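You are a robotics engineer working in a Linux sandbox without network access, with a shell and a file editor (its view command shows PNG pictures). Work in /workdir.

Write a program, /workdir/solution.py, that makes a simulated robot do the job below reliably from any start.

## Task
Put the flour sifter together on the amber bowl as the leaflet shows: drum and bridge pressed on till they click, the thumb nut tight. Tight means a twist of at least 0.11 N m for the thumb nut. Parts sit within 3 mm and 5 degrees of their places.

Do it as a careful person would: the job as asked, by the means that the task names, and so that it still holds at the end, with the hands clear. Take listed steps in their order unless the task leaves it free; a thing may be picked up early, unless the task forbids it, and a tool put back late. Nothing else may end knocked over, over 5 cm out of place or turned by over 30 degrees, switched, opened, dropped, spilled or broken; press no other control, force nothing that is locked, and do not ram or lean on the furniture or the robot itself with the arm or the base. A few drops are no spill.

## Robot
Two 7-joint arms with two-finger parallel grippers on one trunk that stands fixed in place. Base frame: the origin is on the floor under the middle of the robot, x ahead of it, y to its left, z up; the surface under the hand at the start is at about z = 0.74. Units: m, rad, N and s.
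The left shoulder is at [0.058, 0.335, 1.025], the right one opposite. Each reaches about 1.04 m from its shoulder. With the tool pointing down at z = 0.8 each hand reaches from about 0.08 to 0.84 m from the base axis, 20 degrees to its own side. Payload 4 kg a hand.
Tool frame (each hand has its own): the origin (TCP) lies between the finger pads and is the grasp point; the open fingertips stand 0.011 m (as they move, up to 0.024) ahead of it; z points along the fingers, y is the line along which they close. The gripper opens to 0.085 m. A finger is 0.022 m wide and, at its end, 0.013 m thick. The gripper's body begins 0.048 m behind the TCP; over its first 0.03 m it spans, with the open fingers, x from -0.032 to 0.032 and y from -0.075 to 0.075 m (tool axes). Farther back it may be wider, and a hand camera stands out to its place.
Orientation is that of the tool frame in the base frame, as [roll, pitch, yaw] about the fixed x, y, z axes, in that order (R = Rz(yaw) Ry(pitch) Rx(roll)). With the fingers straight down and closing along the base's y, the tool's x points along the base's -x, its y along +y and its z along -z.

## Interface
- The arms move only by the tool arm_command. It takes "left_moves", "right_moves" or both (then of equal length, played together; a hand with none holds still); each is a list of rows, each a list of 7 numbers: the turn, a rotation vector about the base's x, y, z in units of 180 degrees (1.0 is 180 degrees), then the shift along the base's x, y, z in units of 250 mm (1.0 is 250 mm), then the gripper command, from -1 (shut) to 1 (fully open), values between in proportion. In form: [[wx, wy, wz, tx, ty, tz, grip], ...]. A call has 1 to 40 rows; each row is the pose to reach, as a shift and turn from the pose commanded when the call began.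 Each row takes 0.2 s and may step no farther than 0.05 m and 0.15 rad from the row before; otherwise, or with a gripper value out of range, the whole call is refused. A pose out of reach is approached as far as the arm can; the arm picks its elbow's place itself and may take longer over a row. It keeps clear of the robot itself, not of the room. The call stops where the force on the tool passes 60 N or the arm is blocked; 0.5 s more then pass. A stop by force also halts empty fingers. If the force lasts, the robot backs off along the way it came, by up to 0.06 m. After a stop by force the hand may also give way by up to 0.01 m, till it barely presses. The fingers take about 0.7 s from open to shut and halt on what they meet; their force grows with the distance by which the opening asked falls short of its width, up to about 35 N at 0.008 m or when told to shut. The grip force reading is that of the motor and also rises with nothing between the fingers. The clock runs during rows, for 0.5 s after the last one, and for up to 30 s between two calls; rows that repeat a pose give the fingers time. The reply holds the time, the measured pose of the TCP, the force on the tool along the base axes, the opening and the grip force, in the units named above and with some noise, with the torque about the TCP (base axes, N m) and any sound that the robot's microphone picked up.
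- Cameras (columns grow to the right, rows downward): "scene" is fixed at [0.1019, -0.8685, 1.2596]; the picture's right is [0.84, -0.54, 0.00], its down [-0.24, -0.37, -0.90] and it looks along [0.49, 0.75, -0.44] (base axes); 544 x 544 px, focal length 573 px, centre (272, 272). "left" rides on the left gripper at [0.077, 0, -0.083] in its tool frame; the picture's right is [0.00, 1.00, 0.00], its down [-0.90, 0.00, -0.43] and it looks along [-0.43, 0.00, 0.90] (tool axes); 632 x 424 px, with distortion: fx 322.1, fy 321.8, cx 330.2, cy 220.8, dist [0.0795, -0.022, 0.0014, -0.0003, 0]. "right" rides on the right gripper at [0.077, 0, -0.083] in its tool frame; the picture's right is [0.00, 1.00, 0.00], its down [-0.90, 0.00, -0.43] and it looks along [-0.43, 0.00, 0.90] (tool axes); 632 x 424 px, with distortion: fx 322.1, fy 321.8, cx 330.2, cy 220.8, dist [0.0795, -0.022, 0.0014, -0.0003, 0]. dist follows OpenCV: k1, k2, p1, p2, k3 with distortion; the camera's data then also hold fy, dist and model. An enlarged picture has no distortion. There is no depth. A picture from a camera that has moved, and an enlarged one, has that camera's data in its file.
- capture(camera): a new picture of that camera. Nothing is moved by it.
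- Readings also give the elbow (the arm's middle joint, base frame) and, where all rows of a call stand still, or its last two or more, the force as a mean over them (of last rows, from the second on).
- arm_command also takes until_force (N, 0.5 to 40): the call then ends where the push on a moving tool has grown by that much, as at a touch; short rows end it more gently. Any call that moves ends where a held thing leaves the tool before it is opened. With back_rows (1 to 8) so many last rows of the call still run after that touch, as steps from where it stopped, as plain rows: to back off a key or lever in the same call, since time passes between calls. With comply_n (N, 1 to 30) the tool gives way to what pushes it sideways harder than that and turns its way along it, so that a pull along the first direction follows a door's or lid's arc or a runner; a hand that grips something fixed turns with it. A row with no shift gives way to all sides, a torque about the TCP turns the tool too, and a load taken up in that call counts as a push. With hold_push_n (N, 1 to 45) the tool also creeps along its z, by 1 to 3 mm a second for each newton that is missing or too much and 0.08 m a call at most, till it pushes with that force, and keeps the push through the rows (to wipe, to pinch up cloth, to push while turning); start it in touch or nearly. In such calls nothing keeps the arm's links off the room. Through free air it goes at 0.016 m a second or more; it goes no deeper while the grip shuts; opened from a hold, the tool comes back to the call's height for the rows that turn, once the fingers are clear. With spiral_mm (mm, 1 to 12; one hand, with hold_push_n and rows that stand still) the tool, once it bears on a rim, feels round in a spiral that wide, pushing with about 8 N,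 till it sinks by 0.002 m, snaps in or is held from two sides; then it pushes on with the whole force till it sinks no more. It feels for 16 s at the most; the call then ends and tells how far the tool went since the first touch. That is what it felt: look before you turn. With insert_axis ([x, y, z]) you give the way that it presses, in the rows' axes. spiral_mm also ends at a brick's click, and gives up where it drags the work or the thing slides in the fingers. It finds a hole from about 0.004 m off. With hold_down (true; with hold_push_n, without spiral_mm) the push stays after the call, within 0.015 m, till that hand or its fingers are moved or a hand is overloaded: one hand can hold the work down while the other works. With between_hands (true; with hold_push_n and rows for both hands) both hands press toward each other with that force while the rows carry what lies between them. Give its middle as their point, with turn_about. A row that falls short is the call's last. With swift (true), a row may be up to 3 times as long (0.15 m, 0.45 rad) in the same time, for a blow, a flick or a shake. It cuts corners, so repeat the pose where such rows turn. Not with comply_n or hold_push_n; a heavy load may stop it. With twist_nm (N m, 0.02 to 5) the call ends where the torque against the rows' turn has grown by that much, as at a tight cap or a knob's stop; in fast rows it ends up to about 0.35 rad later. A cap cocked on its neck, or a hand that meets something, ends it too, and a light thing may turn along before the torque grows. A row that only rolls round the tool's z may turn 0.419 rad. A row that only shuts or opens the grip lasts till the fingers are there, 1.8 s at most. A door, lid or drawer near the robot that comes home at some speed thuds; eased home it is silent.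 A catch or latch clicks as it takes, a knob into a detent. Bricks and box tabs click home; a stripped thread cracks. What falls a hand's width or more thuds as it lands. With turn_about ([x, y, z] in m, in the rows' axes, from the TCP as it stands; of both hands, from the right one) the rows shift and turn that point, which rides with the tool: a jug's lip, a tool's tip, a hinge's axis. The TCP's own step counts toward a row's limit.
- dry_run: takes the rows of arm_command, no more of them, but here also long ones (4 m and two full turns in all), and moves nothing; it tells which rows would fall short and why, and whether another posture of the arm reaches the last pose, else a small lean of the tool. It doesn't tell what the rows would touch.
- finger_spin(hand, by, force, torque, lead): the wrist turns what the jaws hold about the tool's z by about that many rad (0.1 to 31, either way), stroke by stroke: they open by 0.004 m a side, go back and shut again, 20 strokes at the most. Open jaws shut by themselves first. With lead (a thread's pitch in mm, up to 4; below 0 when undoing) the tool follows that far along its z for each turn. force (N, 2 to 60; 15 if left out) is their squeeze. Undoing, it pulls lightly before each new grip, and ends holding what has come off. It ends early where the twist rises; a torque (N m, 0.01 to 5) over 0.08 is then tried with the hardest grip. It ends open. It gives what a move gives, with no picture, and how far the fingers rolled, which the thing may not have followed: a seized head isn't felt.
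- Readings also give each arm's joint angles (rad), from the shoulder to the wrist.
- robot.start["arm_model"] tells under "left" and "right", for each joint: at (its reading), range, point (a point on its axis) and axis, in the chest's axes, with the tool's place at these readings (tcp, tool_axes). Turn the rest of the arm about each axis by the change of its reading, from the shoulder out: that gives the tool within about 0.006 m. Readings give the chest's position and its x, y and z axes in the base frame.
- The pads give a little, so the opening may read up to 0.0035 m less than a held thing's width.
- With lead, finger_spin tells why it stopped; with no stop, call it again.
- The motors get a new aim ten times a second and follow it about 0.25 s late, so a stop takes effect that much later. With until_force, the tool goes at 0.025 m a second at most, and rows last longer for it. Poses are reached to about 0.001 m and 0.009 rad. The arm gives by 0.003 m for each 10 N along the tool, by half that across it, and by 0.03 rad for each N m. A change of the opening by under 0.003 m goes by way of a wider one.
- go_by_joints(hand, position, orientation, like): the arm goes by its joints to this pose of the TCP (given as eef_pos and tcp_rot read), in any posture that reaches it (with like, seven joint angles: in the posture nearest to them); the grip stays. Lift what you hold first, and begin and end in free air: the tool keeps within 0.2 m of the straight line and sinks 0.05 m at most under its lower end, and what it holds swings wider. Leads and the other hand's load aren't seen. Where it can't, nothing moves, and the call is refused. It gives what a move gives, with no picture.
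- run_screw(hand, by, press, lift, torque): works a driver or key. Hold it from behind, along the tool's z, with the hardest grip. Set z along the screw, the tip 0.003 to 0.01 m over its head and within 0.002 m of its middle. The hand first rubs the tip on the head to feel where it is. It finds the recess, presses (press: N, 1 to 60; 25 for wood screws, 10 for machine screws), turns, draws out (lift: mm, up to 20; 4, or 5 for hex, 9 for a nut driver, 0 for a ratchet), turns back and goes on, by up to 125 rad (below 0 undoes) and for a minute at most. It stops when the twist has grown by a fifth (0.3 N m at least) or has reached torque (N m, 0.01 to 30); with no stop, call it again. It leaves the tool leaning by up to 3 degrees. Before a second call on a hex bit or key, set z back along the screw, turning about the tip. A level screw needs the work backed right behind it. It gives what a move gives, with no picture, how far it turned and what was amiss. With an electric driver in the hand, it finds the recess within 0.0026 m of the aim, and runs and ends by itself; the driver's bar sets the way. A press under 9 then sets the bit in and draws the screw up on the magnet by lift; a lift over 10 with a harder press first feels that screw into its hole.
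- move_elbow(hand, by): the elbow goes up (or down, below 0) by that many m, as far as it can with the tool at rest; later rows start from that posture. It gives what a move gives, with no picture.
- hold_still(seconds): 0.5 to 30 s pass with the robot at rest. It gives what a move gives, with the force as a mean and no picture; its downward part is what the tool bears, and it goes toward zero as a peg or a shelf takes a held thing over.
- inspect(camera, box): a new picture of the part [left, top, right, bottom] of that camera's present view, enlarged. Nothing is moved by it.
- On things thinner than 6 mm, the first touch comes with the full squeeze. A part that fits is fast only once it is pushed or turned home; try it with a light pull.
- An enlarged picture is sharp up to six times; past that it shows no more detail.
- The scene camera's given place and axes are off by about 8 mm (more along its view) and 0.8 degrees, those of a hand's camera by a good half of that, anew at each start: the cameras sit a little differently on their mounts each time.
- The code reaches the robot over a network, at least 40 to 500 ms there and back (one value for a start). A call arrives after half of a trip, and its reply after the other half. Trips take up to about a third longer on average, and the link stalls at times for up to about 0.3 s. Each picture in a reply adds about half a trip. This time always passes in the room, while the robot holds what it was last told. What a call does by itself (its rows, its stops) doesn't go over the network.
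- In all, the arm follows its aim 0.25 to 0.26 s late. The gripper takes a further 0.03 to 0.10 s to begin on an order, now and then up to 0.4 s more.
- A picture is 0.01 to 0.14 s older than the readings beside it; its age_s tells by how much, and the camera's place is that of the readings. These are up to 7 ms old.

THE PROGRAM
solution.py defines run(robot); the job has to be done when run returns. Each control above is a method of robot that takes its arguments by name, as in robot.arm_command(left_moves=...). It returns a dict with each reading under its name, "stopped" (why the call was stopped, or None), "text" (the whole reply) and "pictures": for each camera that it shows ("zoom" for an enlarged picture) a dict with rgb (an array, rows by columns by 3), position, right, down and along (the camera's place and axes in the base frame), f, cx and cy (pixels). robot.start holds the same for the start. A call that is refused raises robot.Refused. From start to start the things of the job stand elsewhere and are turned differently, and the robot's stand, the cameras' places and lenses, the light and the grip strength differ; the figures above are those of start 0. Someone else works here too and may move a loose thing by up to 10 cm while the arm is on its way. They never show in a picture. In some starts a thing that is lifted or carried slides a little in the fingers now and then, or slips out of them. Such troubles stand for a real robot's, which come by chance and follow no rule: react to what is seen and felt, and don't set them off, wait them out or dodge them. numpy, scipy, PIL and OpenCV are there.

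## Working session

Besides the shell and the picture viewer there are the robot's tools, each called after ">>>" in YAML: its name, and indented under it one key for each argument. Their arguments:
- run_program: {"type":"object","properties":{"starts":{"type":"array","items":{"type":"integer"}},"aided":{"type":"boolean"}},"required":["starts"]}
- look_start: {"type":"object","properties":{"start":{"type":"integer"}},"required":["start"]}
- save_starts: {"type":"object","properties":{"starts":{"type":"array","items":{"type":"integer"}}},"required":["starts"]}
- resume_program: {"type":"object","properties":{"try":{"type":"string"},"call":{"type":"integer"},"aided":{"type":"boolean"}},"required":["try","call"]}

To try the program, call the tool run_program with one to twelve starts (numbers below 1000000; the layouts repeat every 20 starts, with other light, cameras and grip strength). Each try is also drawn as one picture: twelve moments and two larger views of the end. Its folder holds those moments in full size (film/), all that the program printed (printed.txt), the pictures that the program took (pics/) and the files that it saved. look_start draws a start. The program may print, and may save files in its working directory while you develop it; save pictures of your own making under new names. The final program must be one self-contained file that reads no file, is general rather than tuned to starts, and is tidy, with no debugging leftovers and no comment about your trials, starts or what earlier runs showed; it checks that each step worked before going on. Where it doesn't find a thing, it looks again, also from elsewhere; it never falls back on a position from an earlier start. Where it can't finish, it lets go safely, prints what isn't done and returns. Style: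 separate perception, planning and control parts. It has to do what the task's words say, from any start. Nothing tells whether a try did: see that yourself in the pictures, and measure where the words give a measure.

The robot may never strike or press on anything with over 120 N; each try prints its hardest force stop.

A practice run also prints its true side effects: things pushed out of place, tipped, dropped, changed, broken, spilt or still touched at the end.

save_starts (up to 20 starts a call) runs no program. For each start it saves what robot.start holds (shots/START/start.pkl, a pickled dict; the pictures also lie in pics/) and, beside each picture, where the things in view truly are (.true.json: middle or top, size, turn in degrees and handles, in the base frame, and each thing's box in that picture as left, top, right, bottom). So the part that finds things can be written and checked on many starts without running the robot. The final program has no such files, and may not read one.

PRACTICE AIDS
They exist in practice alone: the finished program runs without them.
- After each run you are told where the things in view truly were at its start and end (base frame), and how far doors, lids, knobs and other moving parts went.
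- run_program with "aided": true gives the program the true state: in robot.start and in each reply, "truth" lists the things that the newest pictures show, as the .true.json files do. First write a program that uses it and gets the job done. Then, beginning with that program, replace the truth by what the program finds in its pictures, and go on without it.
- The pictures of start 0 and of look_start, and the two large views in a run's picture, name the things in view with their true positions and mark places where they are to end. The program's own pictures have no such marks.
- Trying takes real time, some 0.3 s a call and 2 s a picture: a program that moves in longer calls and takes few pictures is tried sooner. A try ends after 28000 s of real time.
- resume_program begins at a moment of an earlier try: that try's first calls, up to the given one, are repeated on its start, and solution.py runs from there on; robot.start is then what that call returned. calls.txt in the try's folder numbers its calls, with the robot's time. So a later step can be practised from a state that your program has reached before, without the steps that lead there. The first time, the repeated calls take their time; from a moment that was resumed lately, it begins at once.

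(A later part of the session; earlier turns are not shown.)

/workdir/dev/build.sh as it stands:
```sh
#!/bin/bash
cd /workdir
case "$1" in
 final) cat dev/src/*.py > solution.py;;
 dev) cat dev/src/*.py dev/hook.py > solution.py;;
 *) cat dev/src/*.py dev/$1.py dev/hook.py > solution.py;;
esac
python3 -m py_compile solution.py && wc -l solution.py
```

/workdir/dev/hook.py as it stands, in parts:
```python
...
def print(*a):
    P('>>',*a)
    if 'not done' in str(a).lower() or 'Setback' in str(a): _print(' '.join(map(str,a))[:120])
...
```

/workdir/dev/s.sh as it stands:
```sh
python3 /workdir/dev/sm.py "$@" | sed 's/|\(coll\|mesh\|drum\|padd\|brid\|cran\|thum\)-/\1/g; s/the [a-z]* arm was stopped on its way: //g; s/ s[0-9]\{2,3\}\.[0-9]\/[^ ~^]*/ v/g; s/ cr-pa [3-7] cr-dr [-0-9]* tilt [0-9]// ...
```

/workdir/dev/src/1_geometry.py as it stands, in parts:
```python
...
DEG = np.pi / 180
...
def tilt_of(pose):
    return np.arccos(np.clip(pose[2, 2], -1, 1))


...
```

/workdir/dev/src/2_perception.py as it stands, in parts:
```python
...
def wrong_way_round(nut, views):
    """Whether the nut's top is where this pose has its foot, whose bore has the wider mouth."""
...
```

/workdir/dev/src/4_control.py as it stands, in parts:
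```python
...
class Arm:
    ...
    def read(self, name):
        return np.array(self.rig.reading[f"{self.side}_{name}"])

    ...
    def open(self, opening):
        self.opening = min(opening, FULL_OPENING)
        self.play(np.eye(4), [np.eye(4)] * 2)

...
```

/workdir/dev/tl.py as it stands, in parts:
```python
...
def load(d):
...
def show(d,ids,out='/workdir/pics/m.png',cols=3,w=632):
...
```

```bash
cd /workdir; sed -n '582,590p;720,731p' runs/045_start619/out.txt | cut -c1-200; python3 - <<'E'
exec(open('dev/tl.py').read())
V,L=load('runs/045_start619')
import re
t=open('runs/045_start619/out.txt').read().split('\n')
ids=[int(re.search(r'fit#(\d+)',l).group(1)) for l in t[582:590]+t[720:731] if 'fit#' in l]
print(ids)
show('runs/045_start619',ids[:5])
# test of the new face test
for d in sorted(glob.glob('runs/045_*')):
    V,L=load(d)
    for l in L:
        if l['shape']=='thumb nut' and len(l['views'])==2 and l['spread'][0]==1.5:
            vs=[V[k] for k in l['views']]; t=[t for n,t in vs[1].truth.items() if 'nut' in n][0]
            print(d[-3:],t['tilt'],round(tilt_of(l['fit'][0])/DEG),int(wrong_way_round(l['fit'][0],vs)),end=' | ')
E
```

```text
>> grasp crank 14.1 left
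  c341 t644 arm_co l 18  p[737.  135.2 886.3] f[-0.9, 0.6, -0.2] w46.2 q[-0.1  1.1 -0.3  0.8 -0.5  1.2  1.3] e1.21 
  c342 t646 arm_co l 2  p[737.2 135.1 887.4] f[0.1, 0.1, 0.5] w33.8 q[-0.1  1.1 -0.3  0.8 -0.5  1.2  1.3] e1.22 
    fit#348 crank v[88] at[731.8  43.4 742.4] yaw-73.7 tilt3.2 d[ 1.1  0.7 -0.7 -1.  -2.9 -4.9] sup0.74 col0.72
  c344 t649 arm_co l 6  p[734.8  29.6 886.2] f[-0.1, -0.6, 0.1] w33.8 q[ 0.3  1.1 -0.1  0.7 -0.2  1.2  1. ] e1.23 
  c345 t654 arm_co l 21 {'until_force': 4} p[736.4  29.5 825.3] f[-0.9, 0.1, -0.2] w33.8 q[ 0.3  1.1 -0.1  0.7 -0.2  1.1  1. ] e1.21 
    fit#349 crank v[89] at[728.9  42.5 742.3] yaw-70.0 tilt3.1 d[-2.9 -0.9 -0.1  0.2  0.   3.7] sup0.47 col0.83
>> Setback: the crank is not where it was.
  c347 t655 arm_co l 2  p[736.5  29.5 825.8] f[0.1, 0.2, 0.1] w47.9 q[ 0.3  1.1 -0.1  0.8 -0.2  1.1  1. ] e1.21 
>> grasp crank 13.2 left
  c409 t791 arm_co l 18  p[651.  -32.7 967.2] f[-0.8, 0.3, -0.1] w47.9 q[ 1.   1.1  0.9  0.7 -0.3  1.4 -1.9] e1.22 
  c410 t792 arm_co l 2  p[650.  -33.3 967. ] f[0.0, 0.0, 0.8] w33.9 q[ 1.   1.1  0.9  0.7 -0.3  1.4 -1.9] e1.22 
    fit#452 crank v[108] at[728.6  41.1 744.5] yaw-63.5 tilt2.7 d[-0.7 -1.2  0.6 -0.8 -2.2  5.1] sup0.50 col0.77
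  c412 t796 arm_co l 11  p[734.2  28.  967. ] f[0.5, -0.6, 0.1] w33.9 q[ 0.5  1.   0.6  0.5 -0.8  1.5 -2.2] e1.24 
  c413 t805 arm_co l 40 {'until_force': 4} p[734.   26.8 824.8] f[-0.8, 0.4, 0.0] w33.9 q[ 0.5  1.1  0.6  0.8 -0.8  1.2 -2.1] e1.21 
    fit#453 crank v[109] at[728.9  44.4 744.4] yaw-66.5 tilt2.8 d[ 0.3  3.2 -0.1  0.3 -0.3 -3. ] sup0.52 col0.86
    fit#454 crank v[108, 109] at[729.3  44.1 743.7] yaw-66.6 tilt2.7 d[ 0.4 -0.3 -0.7  0.4 -0.2 -0.1] sup0.40 col0.72
  c415 t806 arm_co l 2  p[735.3  30.9 825.2] f[0.1, -0.9, -0.8] w33.9 q[ 0.5  1.1  0.6  0.8 -0.8  1.2 -2. ] e1.21 
  c416 t807 arm_co l 1  p[734.9  29.4 824.7] f[0.3, 0.6, 0.1] w33.9 q[ 0.5  1.1  0.6  0.8 -0.8  1.2 -2. ] e1.20 
  c417 t810 arm_co l 18 {'until_force': 4} p[734.3  29.8 799.4] f[-0.5, -0.3, 0.8] w33.3 q[ 0.5  1.2  0.6  0.8 -0.8  1.1 -2. ] e1.19 | stopped in row 11 (left hand): the force on the tool changed by a
>> Setback: the left hand met something on its way down.
[348, 349, 452, 453, 454]
612 0 0 0 | 612 0 0 0 | 613 0 0 0 | 613 180 0 1 | 613 180 180 0 | 613 90 90 0 | 613 0 0 0 | 614 0 1 0 | 614 180 0 1 | 614 180 180 0 | 614 90 90 0 | 614 0 1 0 | 616 0 0 0 | 616 180 0 1 | 616 180 180 0 | 616 90 90 0 | 616 0 1 0 | 617 0 0 0 | 617 0 0 0 | 618 0 0 0 | 618 0 0 0 | 620 0 1 0 | 620 180 0 1 | 621 0 1 0 | 621 0 1 0 | 622 0 0 0 | 622 0 0 0 | 623 0 0 0 | 623 0 1 0 | 
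```

View /workdir/pics/m.png

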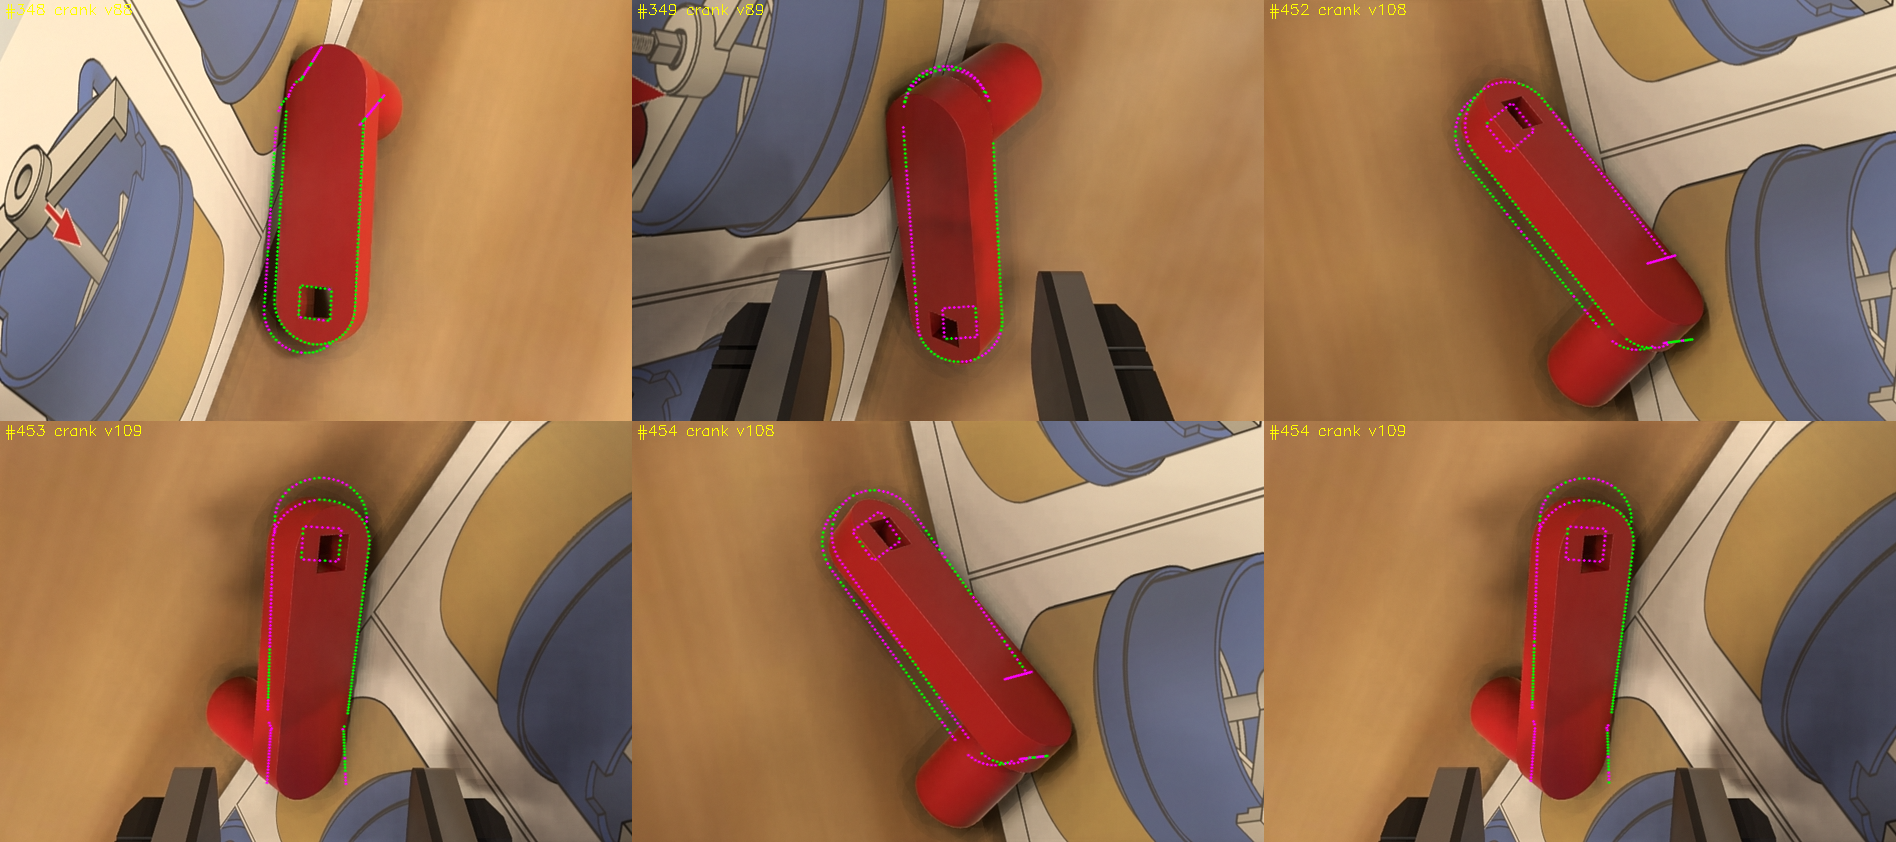

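```bash
cd /workdir; cp -r dev/src dev/src_045; dev/build.sh final; awk 'length>100{print FILENAME": "FNR}' solution.py; python3 -m pyflakes solution.py 2>&1 | head; python3 - <<'E'
import ast,re,collections
s=open('solution.py').read(); t=ast.parse(s)
names=set()
for n in ast.walk(t):
    if isinstance(n,(ast.FunctionDef,ast.ClassDef)): names.add(n.name)
    elif isinstance(n,ast.Name) and isinstance(n.ctx,ast.Store): names.add(n.id)
    elif isinstance(n,ast.Attribute) and isinstance(n.ctx,ast.Store): names.add(n.attr)
    elif isinstance(n,ast.alias): names.add((n.asname or n.name))
    elif isinstance(n,ast.arg): names.add(n.arg)
c=collections.Counter(re.findall(r'\w+',s))
print([n for n in names if c[n]<2])
print([l for l in s.split('\n') if re.search(r'truth|open\(.*["\']|pickle|import (os|sys)',l)])
E
```

```text
1758 solution.py
python3.13: No module named pyflakes
['pitch']
[]
```

>>> run_program:
  starts: [700,701,702,703,704,705,706,707,708,709]

```text
start 700: the program ran to its end; ended at 822 s after 370 calls; force stops 0; side effects: none; picture: runs/046_start700/film.png
truly, at the start (base frame, m): amber bowl middle [0.548, -0.069, 0.77], turned -65.0 degrees; sifter collar middle [0.407, 0.228, 0.757], turned -94.0 degrees; mesh disc middle [0.572, 0.183, 0.754], turned -91.0 degrees; sifter paddle middle [0.588, -0.373, 0.79], turned 3.0 degrees; sifter crank middle [0.617, -0.516, 0.762], turned 179.0 degrees; sifter drum middle [0.441, -0.406, 0.775], turned -170.0 degrees; sifter bridge middle [0.542, 0.385, 0.755], turned 43.0 degrees; thumb nut middle [0.474, -0.235, 0.747], turned 153.0 degrees; mesh tray middle [0.494, 0.224, 0.746], turned -91.0 degrees; drum tray middle [0.51, -0.395, 0.746], turned -90.0 degrees;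 sifter leaflet middle [0.792, -0.09, 0.873], turned -90.0 degrees
truly, at the end (base frame, m): amber bowl middle [0.547, -0.069, 0.77], turned -66.0 degrees; sifter collar middle [0.547, -0.068, 0.803], turned -97.0 degrees; mesh disc middle [0.546, -0.069, 0.813], turned -94.0 degrees; sifter paddle middle [0.547, -0.068, 0.853], turned -3.0 degrees; sifter crank middle [0.548, -0.041, 0.894], turned 88.0 degrees; sifter drum middle [0.546, -0.087, 0.837], turned 178.0 degrees; sifter bridge middle [0.547, -0.068, 0.865], turned -3.0 degrees; thumb nut middle [0.547, -0.067, 0.895], turned 172.0 degrees; drum tray middle [0.51, -0.395, 0.746], turned -90.0 degrees; mesh tray middle [0.494, 0.224, 0.746], turned -91.0 degrees
Setback: the bridge is not where it was.
Done: the sifter is together and its thumb nut is tight.

start 701: the program ran to its end; ended at 765 s after 357 calls; force stops 0; side effects: none; picture: runs/046_start701/film.png
truly, at the start (base frame, m): amber bowl middle [0.511, 0.041, 0.77], turned 173.0 degrees; sifter collar middle [0.355, 0.295, 0.757], turned -179.0 degrees; mesh disc middle [0.54, 0.247, 0.754], turned 30.0 degrees; sifter paddle middle [0.545, -0.245, 0.79], turned -45.0 degrees; sifter crank middle [0.352, -0.079, 0.758], turned -21.0 degrees; sifter drum middle [0.382, -0.269, 0.775], turned -180.0 degrees; sifter bridge middle [0.575, 0.373, 0.756], turned -178.0 degrees; thumb nut middle [0.449, -0.4, 0.751], turned -89.0 degrees; mesh tray middle [0.46, 0.315, 0.746], turned -90.0 degrees; drum tray middle [0.46, -0.295, 0.746], turned -90.0 degrees; sifter leaflet middle [0.742, 0.01, 0.873], turned -90.0 degrees
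truly, at the end (base frame, m): amber bowl middle [0.512, 0.041, 0.77], turned 172.0 degrees; sifter collar middle [0.513, 0.041, 0.803], turned 180.0 degrees; mesh disc middle [0.513, 0.042, 0.813], turned 32.0 degrees; sifter paddle middle [0.513, 0.041, 0.853], turned -91.0 degrees; sifter crank middle [0.512, 0.014, 0.894], turned -90.0 degrees; sifter drum middle [0.513, 0.059, 0.837], turned -1.0 degrees; sifter bridge middle [0.513, 0.041, 0.865], turned 179.0 degrees; thumb nut middle [0.512, 0.04, 0.895], turned -92.0 degrees; mesh tray middle [0.46, 0.315, 0.746], turned -90.0 degrees; drum tray middle [0.46, -0.295, 0.746], turned -90.0 degrees
Setback: the drum is not where it was.
Done: the sifter is together and its thumb nut is tight.

start 702: the program ran to its end; ended at 790 s after 387 calls; force stops 0; side effects: none; picture: runs/046_start702/film.png
truly, at the start (base frame, m): amber bowl middle [0.429, -0.078, 0.77], turned 112.0 degrees; sifter collar middle [0.376, 0.181, 0.757], turned -89.0 degrees; mesh disc middle [0.54, 0.2, 0.754], turned 17.0 degrees; sifter paddle middle [0.527, -0.312, 0.79], turned 57.0 degrees; sifter crank middle [0.4, -0.345, 0.762], turned 140.0 degrees; sifter drum middle [0.337, -0.459, 0.775], turned 87.0 degrees; sifter bridge middle [0.536, 0.306, 0.755], turned -176.0 degrees; thumb nut middle [0.602, -0.507, 0.751], turned -96.0 degrees; mesh tray middle [0.454, 0.222, 0.746], turned -89.0 degrees; sifter leaflet middle [0.747, -0.04, 0.873], turned -89.0 degrees; drum tray middle [0.46, -0.395, 0.746], turned -90.0 degrees
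truly, at the end (base frame, m): amber bowl middle [0.428, -0.078, 0.77], turned 111.0 degrees; sifter collar middle [0.427, -0.077, 0.803], turned -88.0 degrees; mesh disc middle [0.427, -0.077, 0.813], turned 19.0 degrees; sifter paddle middle [0.427, -0.077, 0.853], turned 92.0 degrees; sifter crank middle [0.427, -0.05, 0.894], turned 92.0 degrees; sifter drum middle [0.427, -0.096, 0.837], turned -179.0 degrees; sifter bridge middle [0.427, -0.077, 0.865], turned -179.0 degrees; thumb nut middle [0.427, -0.076, 0.895], turned -92.0 degrees; drum tray middle [0.46, -0.395, 0.746], turned -90.0 degrees; mesh tray middle [0.454, 0.222, 0.746], turned -89.0 degrees
Setback: the paddle is not where it was.
Done: the sifter is together and its thumb nut is tight.

start 703: the program ran to its end; ended at 784 s after 357 calls; force stops 0; side effects: none; picture: runs/046_start703/film.png
truly, at the start (base frame, m): amber bowl middle [0.611, -0.11, 0.77], turned 34.0 degrees; sifter collar middle [0.472, 0.174, 0.757], turned -90.0 degrees; mesh disc middle [0.619, 0.207, 0.754], turned -176.0 degrees; sifter paddle middle [0.628, -0.392, 0.79], turned -173.0 degrees; sifter crank middle [0.628, -0.477, 0.762], turned 3.0 degrees; sifter drum middle [0.417, -0.34, 0.775], turned 76.0 degrees; sifter bridge middle [0.474, 0.32, 0.756], turned 44.0 degrees; thumb nut middle [0.453, -0.485, 0.751], turned 59.0 degrees; mesh tray middle [0.549, 0.215, 0.746], turned -90.0 degrees; drum tray middle [0.544, -0.4, 0.746], turned -87.0 degrees; sifter leaflet middle [0.847, -0.094, 0.873], turned -91.0 degrees
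truly, at the end (base frame, m): amber bowl middle [0.608, -0.111, 0.77], turned 31.0 degrees; sifter collar middle [0.608, -0.11, 0.803], turned -91.0 degrees; mesh disc middle [0.607, -0.111, 0.813], turned -178.0 degrees; sifter paddle middle [0.608, -0.11, 0.853], turned 177.0 degrees; sifter crank middle [0.609, -0.083, 0.894], turned 88.0 degrees; sifter drum middle [0.607, -0.129, 0.837], turned 178.0 degrees; sifter bridge middle [0.608, -0.11, 0.865], turned -2.0 degrees; thumb nut middle [0.608, -0.109, 0.895], turned 46.0 degrees; drum tray middle [0.544, -0.4, 0.746], turned -87.0 degrees
Setback: the collar is not where it was.
Done: the sifter is together and its thumb nut is tight.

start 704: the program ran to its end; ended at 713 s after 322 calls; force stops 0; side effects: none; picture: runs/046_start704/film.png
truly, at the start (base frame, m): amber bowl middle [0.41, 0.038, 0.77], turned -141.0 degrees; sifter collar middle [0.394, 0.273, 0.757], turned 9.0 degrees; mesh disc middle [0.572, 0.243, 0.754], turned 104.0 degrees; sifter paddle middle [0.572, -0.231, 0.79], turned -26.0 degrees; sifter crank middle [0.601, -0.452, 0.758], turned 149.0 degrees; sifter drum middle [0.415, -0.194, 0.775], turned -180.0 degrees; sifter bridge middle [0.437, 0.447, 0.757], turned 143.0 degrees; thumb nut middle [0.419, -0.302, 0.751], turned 17.0 degrees; mesh tray middle [0.494, 0.302, 0.746], turned -91.0 degrees; drum tray middle [0.493, -0.219, 0.746], turned -90.0 degrees; sifter leaflet middle [0.794, 0.009, 0.873], turned -90.0 degrees
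truly, at the end (base frame, m): amber bowl middle [0.412, 0.038, 0.77], turned -141.0 degrees; sifter collar middle [0.413, 0.038, 0.803], turned 9.0 degrees; mesh disc middle [0.414, 0.037, 0.813], turned 107.0 degrees; sifter paddle middle [0.413, 0.037, 0.853], turned 3.0 degrees; sifter crank middle [0.415, 0.011, 0.894], turned -87.0 degrees; sifter drum middle [0.413, 0.057, 0.837], turned 1.0 degrees; sifter bridge middle [0.413, 0.038, 0.865], turned -179.0 degrees; thumb nut middle [0.413, 0.037, 0.895], turned 16.0 degrees; mesh tray middle [0.494, 0.302, 0.746], turned -91.0 degrees; drum tray middle [0.493, -0.219, 0.746], turned -90.0 degrees
Done: the sifter is together and its thumb nut is tight.

start 705: the program ran to its end; ended at 825 s after 343 calls; force stops 0; side effects: none; picture: runs/046_start705/film.png
truly, at the start (base frame, m): amber bowl middle [0.467, -0.011, 0.77], turned 177.0 degrees; sifter collar middle [0.346, 0.218, 0.757], turned -141.0 degrees; mesh disc middle [0.53, 0.228, 0.754], turned -87.0 degrees; sifter paddle middle [0.523, -0.301, 0.79], turned 22.0 degrees; sifter crank middle [0.34, -0.415, 0.762], turned 12.0 degrees; sifter drum middle [0.375, -0.306, 0.775], turned 179.0 degrees; sifter bridge middle [0.436, 0.406, 0.757], turned -22.0 degrees; thumb nut middle [0.298, -0.139, 0.747], turned -141.0 degrees; mesh tray middle [0.451, 0.264, 0.746], turned -87.0 degrees; drum tray middle [0.452, -0.333, 0.746], turned -91.0 degrees; sifter leaflet middle [0.744, -0.033, 0.873], turned -89.0 degrees
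truly, at the end (base frame, m): amber bowl middle [0.466, -0.011, 0.77], turned 177.0 degrees; sifter collar middle [0.466, -0.012, 0.803], turned -139.0 degrees; mesh disc middle [0.465, -0.012, 0.813], turned -86.0 degrees; sifter paddle middle [0.466, -0.012, 0.853], turned 3.0 degrees; sifter crank middle [0.465, 0.015, 0.894], turned 93.0 degrees; sifter drum middle [0.466, -0.031, 0.837], turned -178.0 degrees; sifter bridge middle [0.466, -0.012, 0.865], turned 2.0 degrees; thumb nut middle [0.466, -0.011, 0.895], turned -132.0 degrees; drum tray middle [0.452, -0.333, 0.746], turned -91.0 degrees; mesh tray middle [0.451, 0.264, 0.746], turned -87.0 degrees
Done: the sifter is together and its thumb nut is tight.

start 706: the program ran to its end; ended at 722 s after 324 calls; force stops 0; side effects: none; picture: runs/046_start706/film.png
truly, at the start (base frame, m): amber bowl middle [0.643, 0.015, 0.77], turned -55.0 degrees; sifter collar middle [0.469, 0.224, 0.757], turned -91.0 degrees; mesh disc middle [0.648, 0.245, 0.754], turned 76.0 degrees; sifter paddle middle [0.657, -0.284, 0.79], turned 102.0 degrees; sifter crank middle [0.665, -0.461, 0.762], turned 145.0 degrees; sifter drum middle [0.462, -0.301, 0.775], turned -47.0 degrees; sifter bridge middle [0.612, 0.383, 0.757], turned 143.0 degrees; thumb nut middle [0.639, -0.521, 0.747], turned -15.0 degrees; mesh tray middle [0.547, 0.262, 0.746], turned -91.0 degrees; drum tray middle [0.549, -0.362, 0.746], turned -92.0 degrees
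truly, at the end (base frame, m): amber bowl middle [0.641, 0.015, 0.77], turned -56.0 degrees; sifter collar middle [0.64, 0.016, 0.803], turned -91.0 degrees; mesh disc middle [0.64, 0.016, 0.813], turned 75.0 degrees; sifter paddle middle [0.64, 0.017, 0.853], turned 178.0 degrees; sifter crank middle [0.642, 0.044, 0.894], turned 88.0 degrees; sifter drum middle [0.64, -0.003, 0.837], turned 178.0 degrees; sifter bridge middle [0.64, 0.016, 0.865], turned 178.0 degrees; thumb nut middle [0.641, 0.018, 0.895], turned -17.0 degrees; drum tray middle [0.549, -0.362, 0.746], turned -92.0 degrees; mesh tray middle [0.547, 0.262, 0.746], turned -91.0 degrees
Done: the sifter is together and its thumb nut is tight.

start 707: the program ran to its end; ended at 804 s after 311 calls; force stops 0; side effects: none; picture: runs/046_start707/film.png
truly, at the start (base frame, m): amber bowl middle [0.512, 0.109, 0.77], turned -27.0 degrees; sifter collar middle [0.425, 0.422, 0.757], turned -9.0 degrees; mesh disc middle [0.573, 0.368, 0.754], turned -92.0 degrees; sifter paddle middle [0.6, -0.172, 0.79], turned -67.0 degrees; sifter crank middle [0.531, -0.334, 0.762], turned 162.0 degrees; sifter drum middle [0.42, -0.192, 0.775], turned 176.0 degrees; sifter bridge middle [0.446, 0.552, 0.757], turned -31.0 degrees; thumb nut middle [0.456, -0.026, 0.747], turned 94.0 degrees; mesh tray middle [0.496, 0.41, 0.746], turned -92.0 degrees; drum tray middle [0.496, -0.223, 0.746], turned -94.0 degrees
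truly, at the end (base frame, m): amber bowl middle [0.512, 0.109, 0.77], turned -27.0 degrees; sifter collar middle [0.513, 0.109, 0.803], turned -10.0 degrees; mesh disc middle [0.513, 0.109, 0.813], turned -90.0 degrees; sifter paddle middle [0.513, 0.109, 0.853], turned -91.0 degrees; sifter crank middle [0.512, 0.082, 0.894], turned -91.0 degrees; sifter drum middle [0.513, 0.128, 0.837], turned 0.0 degrees; sifter bridge middle [0.513, 0.109, 0.865], turned 0.0 degrees; thumb nut middle [0.513, 0.108, 0.895], turned 92.0 degrees; mesh tray middle [0.496, 0.41, 0.746], turned -92.0 degrees; drum tray middle [0.496, -0.223, 0.746], turned -94.0 degrees
Done: the sifter is together and its thumb nut is tight.

start 708: the program ran to its end; ended at 745 s after 363 calls; force stops 0; side effects: none; picture: runs/046_start708/film.png
truly, at the start (base frame, m): amber bowl middle [0.388, 0.149, 0.77], turned 76.0 degrees; sifter collar middle [0.38, 0.377, 0.757], turned -89.0 degrees; mesh disc middle [0.547, 0.405, 0.754], turned 6.0 degrees; sifter paddle middle [0.565, 0.029, 0.786], turned -172.0 degrees; sifter crank middle [0.526, -0.298, 0.762], turned 162.0 degrees; sifter drum middle [0.319, -0.192, 0.775], turned 82.0 degrees; sifter bridge middle [0.367, 0.537, 0.757], turned 86.0 degrees; thumb nut middle [0.386, -0.297, 0.751], turned -30.0 degrees; drum tray middle [0.442, -0.201, 0.746], turned -90.0 degrees; mesh tray middle [0.457, 0.418, 0.746], turned -89.0 degrees; sifter leaflet middle [0.742, 0.11, 0.873], turned -90.0 degrees
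truly, at the end (base frame, m): amber bowl middle [0.388, 0.149, 0.77], turned 76.0 degrees; sifter collar middle [0.39, 0.148, 0.803], turned -87.0 degrees; mesh disc middle [0.39, 0.148, 0.813], turned 9.0 degrees; sifter paddle middle [0.39, 0.148, 0.853], turned -177.0 degrees; sifter crank middle [0.391, 0.121, 0.894], turned -87.0 degrees; sifter drum middle [0.389, 0.167, 0.837], turned 2.0 degrees; sifter bridge middle [0.39, 0.148, 0.865], turned -177.0 degrees; thumb nut middle [0.389, 0.147, 0.895], turned -23.0 degrees; mesh tray middle [0.457, 0.418, 0.746], turned -89.0 degrees; drum tray middle [0.442, -0.201, 0.746], turned -90.0 degrees
Done: the sifter is together and its thumb nut is tight.

start 709: the program ran to its end; ended at 792 s after 376 calls; force stops 0; side effects: none; picture: runs/046_start709/film.png
truly, at the start (base frame, m): amber bowl middle [0.454, 0.103, 0.77], turned 140.0 degrees; sifter collar middle [0.296, 0.351, 0.757], turned 45.0 degrees; mesh disc middle [0.479, 0.45, 0.754], turned 11.0 degrees; sifter paddle middle [0.464, -0.18, 0.79], turned 89.0 degrees; sifter crank middle [0.483, -0.28, 0.762], turned 3.0 degrees; sifter drum middle [0.301, -0.242, 0.775], turned 17.0 degrees; sifter bridge middle [0.327, 0.508, 0.755], turned 11.0 degrees; thumb nut middle [0.307, 0.053, 0.747], turned 57.0 degrees; mesh tray middle [0.408, 0.433, 0.746], turned -90.0 degrees; drum tray middle [0.399, -0.204, 0.746], turned -87.0 degrees; sifter leaflet middle [0.693, 0.134, 0.873], turned -89.0 degrees
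truly, at the end (base frame, m): amber bowl middle [0.454, 0.103, 0.77], turned 140.0 degrees; sifter collar middle [0.455, 0.103, 0.803], turned 45.0 degrees; mesh disc middle [0.455, 0.104, 0.813], turned 12.0 degrees; sifter paddle middle [0.455, 0.103, 0.853], turned 92.0 degrees; sifter crank middle [0.456, 0.076, 0.894], turned -88.0 degrees; sifter drum middle [0.455, 0.122, 0.837], turned 0.0 degrees; sifter bridge middle [0.455, 0.103, 0.865], turned 0.0 degrees; thumb nut middle [0.455, 0.102, 0.895], turned 59.0 degrees; mesh tray middle [0.408, 0.433, 0.746], turned -90.0 degrees; drum tray middle [0.399, -0.204, 0.746], turned -87.0 degrees
Setback: the crank is not where it was.
Done: the sifter is together and its thumb nut is tight.
```

```bash
cd /workdir; ls runs/046_start700 runs/046_start700/film; cat runs/046_start700/printed.txt; grep -i "finger_spin" runs/046_start70*/calls.txt | head -8; dev/s.sh '044_*'
```

```text
runs/046_start700:
calls.txt
film
film.png
pics
printed.txt
solution.py

runs/046_start700/film:
00_0s.png
01_28s.png
02_57s.png
03_84s.png
04_143s.png
05_186s.png
06_247s.png
07_308s.png
08_381s.png
09_474s.png
10_636s.png
11_822s.png
Setback: the bridge is not where it was.
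Done: the sifter is together and its thumb nut is tight.
runs/046_start700/calls.txt:338 636.0 s finger_spin
runs/046_start700/calls.txt:339 707.4 s finger_spin
runs/046_start700/calls.txt:340 760.1 s finger_spin
runs/046_start701/calls.txt:325 588.6 s finger_spin
runs/046_start701/calls.txt:326 660.6 s finger_spin
runs/046_start701/calls.txt:327 709.6 s finger_spin
runs/046_start702/calls.txt:355 619.4 s finger_spin
runs/046_start702/calls.txt:356 678.6 s finger_spin
600 .. cranr thumr thumr r38!  -1 -1 4 [Done:]
601~ SHORT^ .. cranr thumr9.4^ thuml r39!  0 1 4 [Done:]
602 colll meshl drumr* paddr bridl [the bridge is not where it was.] bridl* cranr thumr15.1 thumr r38!  0 2 4 [Done:]
603 .. cranr thumr thumr r38!  0 0 4 [Done:]
604 colll i3.3/-0.1/0.7 meshl drumr* paddr bridl s2.0/7.7/0.3* cranr thumr thuml r38!  0 1 3 [Done:]
605 colll meshl drumr i3.1/1.0/3.5* paddr [the paddle is not where it was.] paddr bridl* cranr thuml thumr r39!  -1 0 4 [Done:]
606^ .. cranr15.9 thumr17.8 thumr r39!  -1 0 3 [Done:]
607 .. cranr thumr thuml r39!  2 2 3 [Done:]
608 colll meshl drumr i2.3/6.0/1.9* paddl bridl^ i1.8/2.7/2.3 i2.4/-2.9/5.3*~ cranr thumr thuml r39!  -2 0 4 [Done:]
609 .. cranr thuml thuml r39!  0 0 4 [Done:]
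610~ SHORT colll^ i0.6/3.1/0.4 meshl i0.1/3.1/0.5 drumr s0.2/8.9/0.3 i2.8/2.9/4.1* paddr i0.4/5.9/0.5 bridl* cranr thumr^ i0.6/-2.8/0.1 thuml r39!  0 1 4 [Done:]
611 cal12.5 colll meshl drumr* paddr [the paddle is not where it was.] paddr bridl* cranr thumr thumr r38!  0 2 4 [Done:]
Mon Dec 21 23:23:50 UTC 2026
```

View /workdir/runs/046_start700/film.png

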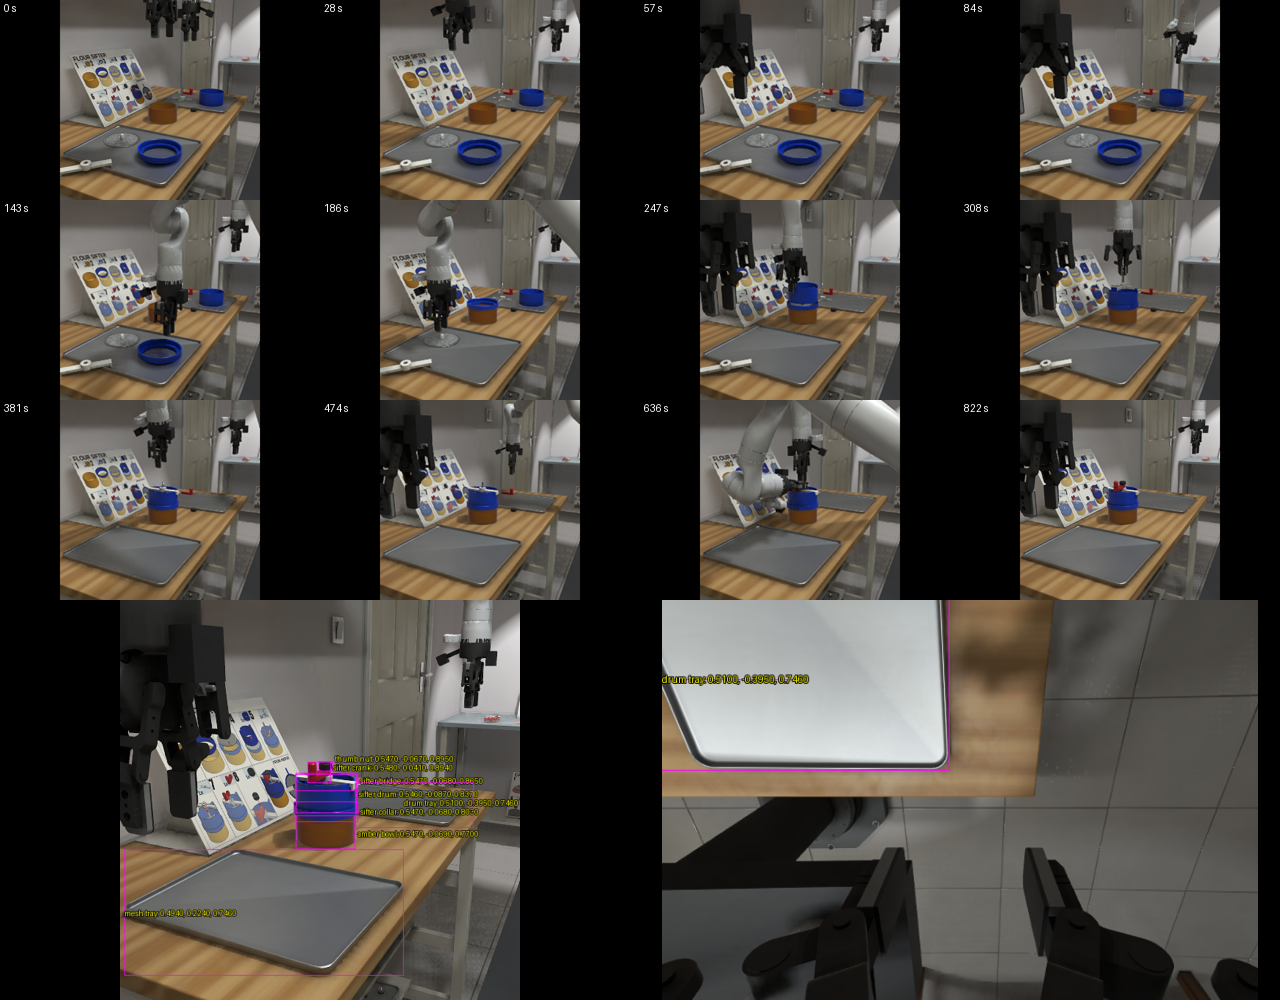

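```bash
cd /workdir; grep -l "twist_nm\|by=-" dev/e*.py; for f in $(grep -l "twist_nm\|by=-" dev/e*.py | tail -2); do echo "## $f"; cat $f | head -50; done; tail -5 runs/046_start700/calls.txt; ls runs/046_start700/pics | tail -8
python3 - <<'E'
import cv2,glob,numpy as np
ims=[]
for d in sorted(glob.glob('/workdir/runs/046_*')):
    ps=sorted(glob.glob(d+'/pics/*zoom*.png'),key=lambda p:int(p.split('/')[-1].split('_')[0]))
    im=cv2.resize(cv2.imread(ps[-1]),(474,316)); cv2.putText(im,d[-3:],(4,18),0,.7,(0,255,255),2); ims.append(im)
ims+= [ims[0]*0]*2
cv2.imwrite('/workdir/pics/m.png',np.vstack([np.hstack(ims[i:i+4]) for i in (0,4,8)]))
E
```

```text
366 815.3 s arm_command
367 815.5 s inspect
368 817.4 s arm_command
369 818.2 s arm_command
370 822.3 s arm_command
390_zoom.json
390_zoom.png
393_zoom.json
393_zoom.png
408_zoom.json
408_zoom.png
411_zoom.json
411_zoom.png
```

View /workdir/pics/m.png

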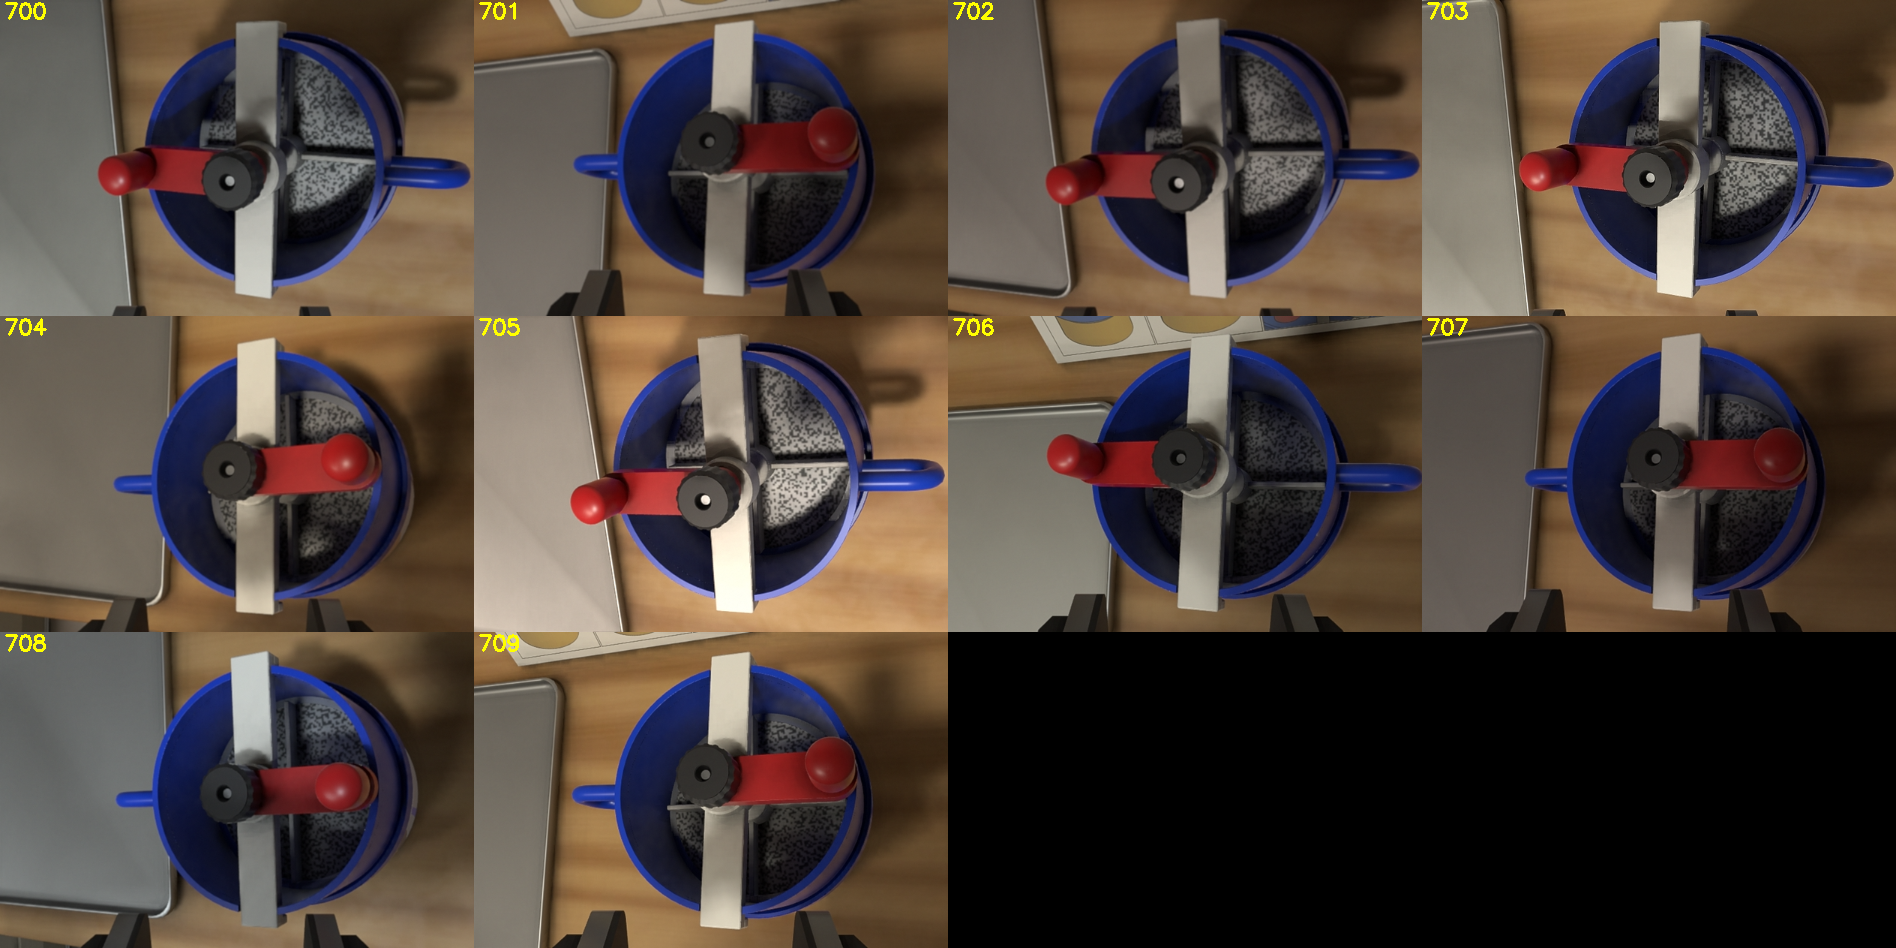

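```bash
cd /workdir; grep -n "torque" dev/e*.py | head; cp solution.py dev/final_046.py; for f in e12 e13 e16; do echo "## $f"; head -40 dev/$f.py; done; for d in runs/046_*; do tail -1 $d/calls.txt; done
```

```text
dev/e10.py:13:        print(tag, 'nut-paddle', T['thumb nut']['yaw'] - T['paddle']['yaw'], 'paddle', T['paddle']['yaw'], 'drum', T['drum']['yaw'], 'tz', R.read('torque')[2], 'hand', round(heading(R.pose) / DEG, 1), R.read('ft_force'), L.read('ft_force'))
dev/e4.py:25:        r=b.upd(robot.hold_still(seconds=1.5));P(nm,r[h+'_gripper_width'],r[h+'_grip_force'],r[h+'_ft_force'],r[h+'_torque'])
dev/e9.py:18:    r = rig.call("finger_spin", hand='right', by=12, force=15, torque=TIGHT, lead=1.0); rep('spun')
## e12

def run(robot):
    rig = Rig(robot); L = Arm(rig, 'left'); R = Arm(rig, 'right')
    R.move(upright((0.36, -0.6, 1.0), np.pi) @ DOWN)
    def dry(arm, *w):
        poses = smooth_path(arm.posture, w, 0.04)
        idx = np.unique(np.linspace(1, len(poses) - 1, 12).round().astype(int))
        rows = [[*(rotation_between(poses[0], poses[i]) / np.pi).tolist(), *((place_of(poses[i]) - place_of(poses[0])) / 0.25).tolist(), 1] for i in idx]
        r = robot.dry_run(**{arm.side + '_moves': rows})
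        return r
    print(heading(L.pose), L.read('joint angles'), L.posture.roll, L.posture.at(L.pose).roll)
    for h in (0.3, 0.8, 1.5, -1.5, -2.2):
        t = upright((0.35, 0.1, 0.9), h) @ DOWN
        print(h, L.posture.at(t).roll, L.posture.turn_to(L.posture.at(t)), dry(L, t)['text'])
## e13

def run(robot):
    job = Job(robot); b = job.bench; b.survey()
    rng = np.random.default_rng(int(b.stack[BOWL][0, 3] * 1e5))
    tops = {COLLAR: .80, MESH: .817, DRUM: .821, PADDLE: .868, BRIDGE: .897, CRANK: .897, NUT: .914}
    for part in (NUT, CRANK, BRIDGE, PADDLE, MESH, COLLAR, DRUM):
        try:
            pose = b.loose[part]
            goal = upright((*b.stack[BOWL][:2, 3], tops[part]), yaw_of(pose))
            arm, grasp, goal = job.plan(b.arms, part, pose, GRASPS[part], [goal])
            job.pick(arm, part, grasp)
            end = shift(z=leeway(part, arm.load.pose)) @ goal @ inverse(arm.load.pose)
            up = shift(z=end[2, 3] - arm.pose[2, 3]) @ arm.pose
            poses = smooth_path(arm.posture, [up, end], 0.025)[:20]
            rows = arm.rows(poses[0], poses[1:])[arm.side + '_moves']
            k = int(rng.integers(3, 8)); rows = rows[:k + 4]
            for r in rows[k:]: r[6] = 2 * (arm.width + 0.004) / FULL_OPENING - 1
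            job.rig.call('arm_command', **{arm.side + '_moves': rows})
            arm.load = None; arm.open(0.05); arm.open(0.05)
            r = job.rig.call('capture', camera='scene'); r = job.rig.call('capture', camera=arm.side)
            t = [t for n, t in _truth.items() if n.split()[-1] == part.name.split()[-1]][0]
            print('DROP', part.name, k, 'tilt', t['tilt'], 'moved', round(1e3 * np.linalg.norm(np.array(t['centre'][:2]) - carry(pose, part.middle)[:2])), 'z', t['centre'][2], 'call', _state['n'])
        except Setback as e:
            print('skip', part.name, e); job.let_go()
    b.survey()
## e16

def run(robot):
    job = Job(robot); b = job.bench; arm = b.arms[1]; arm.opening = .014
    def tell(tag):
        job.rig.call('capture', camera='scene')
        print('Setback-info', tag, [(n[:4], t['foot_top_z'][0], t['tilt']) for n, t in _truth.items() if n in ('collar', 'drum', 'bridge')], job.rig.latches)
    arm.rise(.004)
    for k in range(14):
        f = min(20 + 3 * k, 45)
        arm.lower(.01, 5); arm.push(f, 10)
        F = arm.read('ft_force'); arm.rise(.02)
        if job.rig.latches: break
    print('Setback-info', f, F, job.rig.latches)
    arm.rise(.03); tell('start')
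    t = _truth['bridge']; pose = upright((*t['centre'][:2], t['foot_top_z'][0]), t['yaw'] * DEG)
    tool = min((pose @ g.tool for g in GRASPS[BRIDGE] if g.penalty == 0), key=lambda t: abs(arm.posture.at(t).roll))
    arm.move(shift(z=.08) @ tool); arm.open(.046); arm.settle(shift(z=.04) @ tool); arm.descend(tool[2, 3]); arm.shut()
    for up in (0, 4, 8, 12):
        if up: arm.slide((0, 0, up * MM), MM); job.rig.call('hold_still', seconds=3); tell(f'up {up} f{arm.read("ft_force")[2]}')
        arm.lower(up * MM + 3 * MM, 3)
        for _ in range(10):
            if job.rig.latches >= 0 or arm.read('ft_force')[2] > 22: break
            arm.slide((0, 0, -MM), .5 * MM)
        F = arm.read('ft_force')[2]; arm.ease(); tell(f'down {F}')
        if job.rig.latches >= 0: break
    arm.slide((0, 0, 6 * MM), MM); tell('pull')
370 822.3 s arm_command
357 765.0 s arm_command
387 789.8 s arm_command
357 783.7 s arm_command
322 713.4 s arm_command
343 825.0 s arm_command
324 722.0 s arm_command
311 804.1 s arm_command
363 745.0 s arm_command
376 792.1 s arm_command
```

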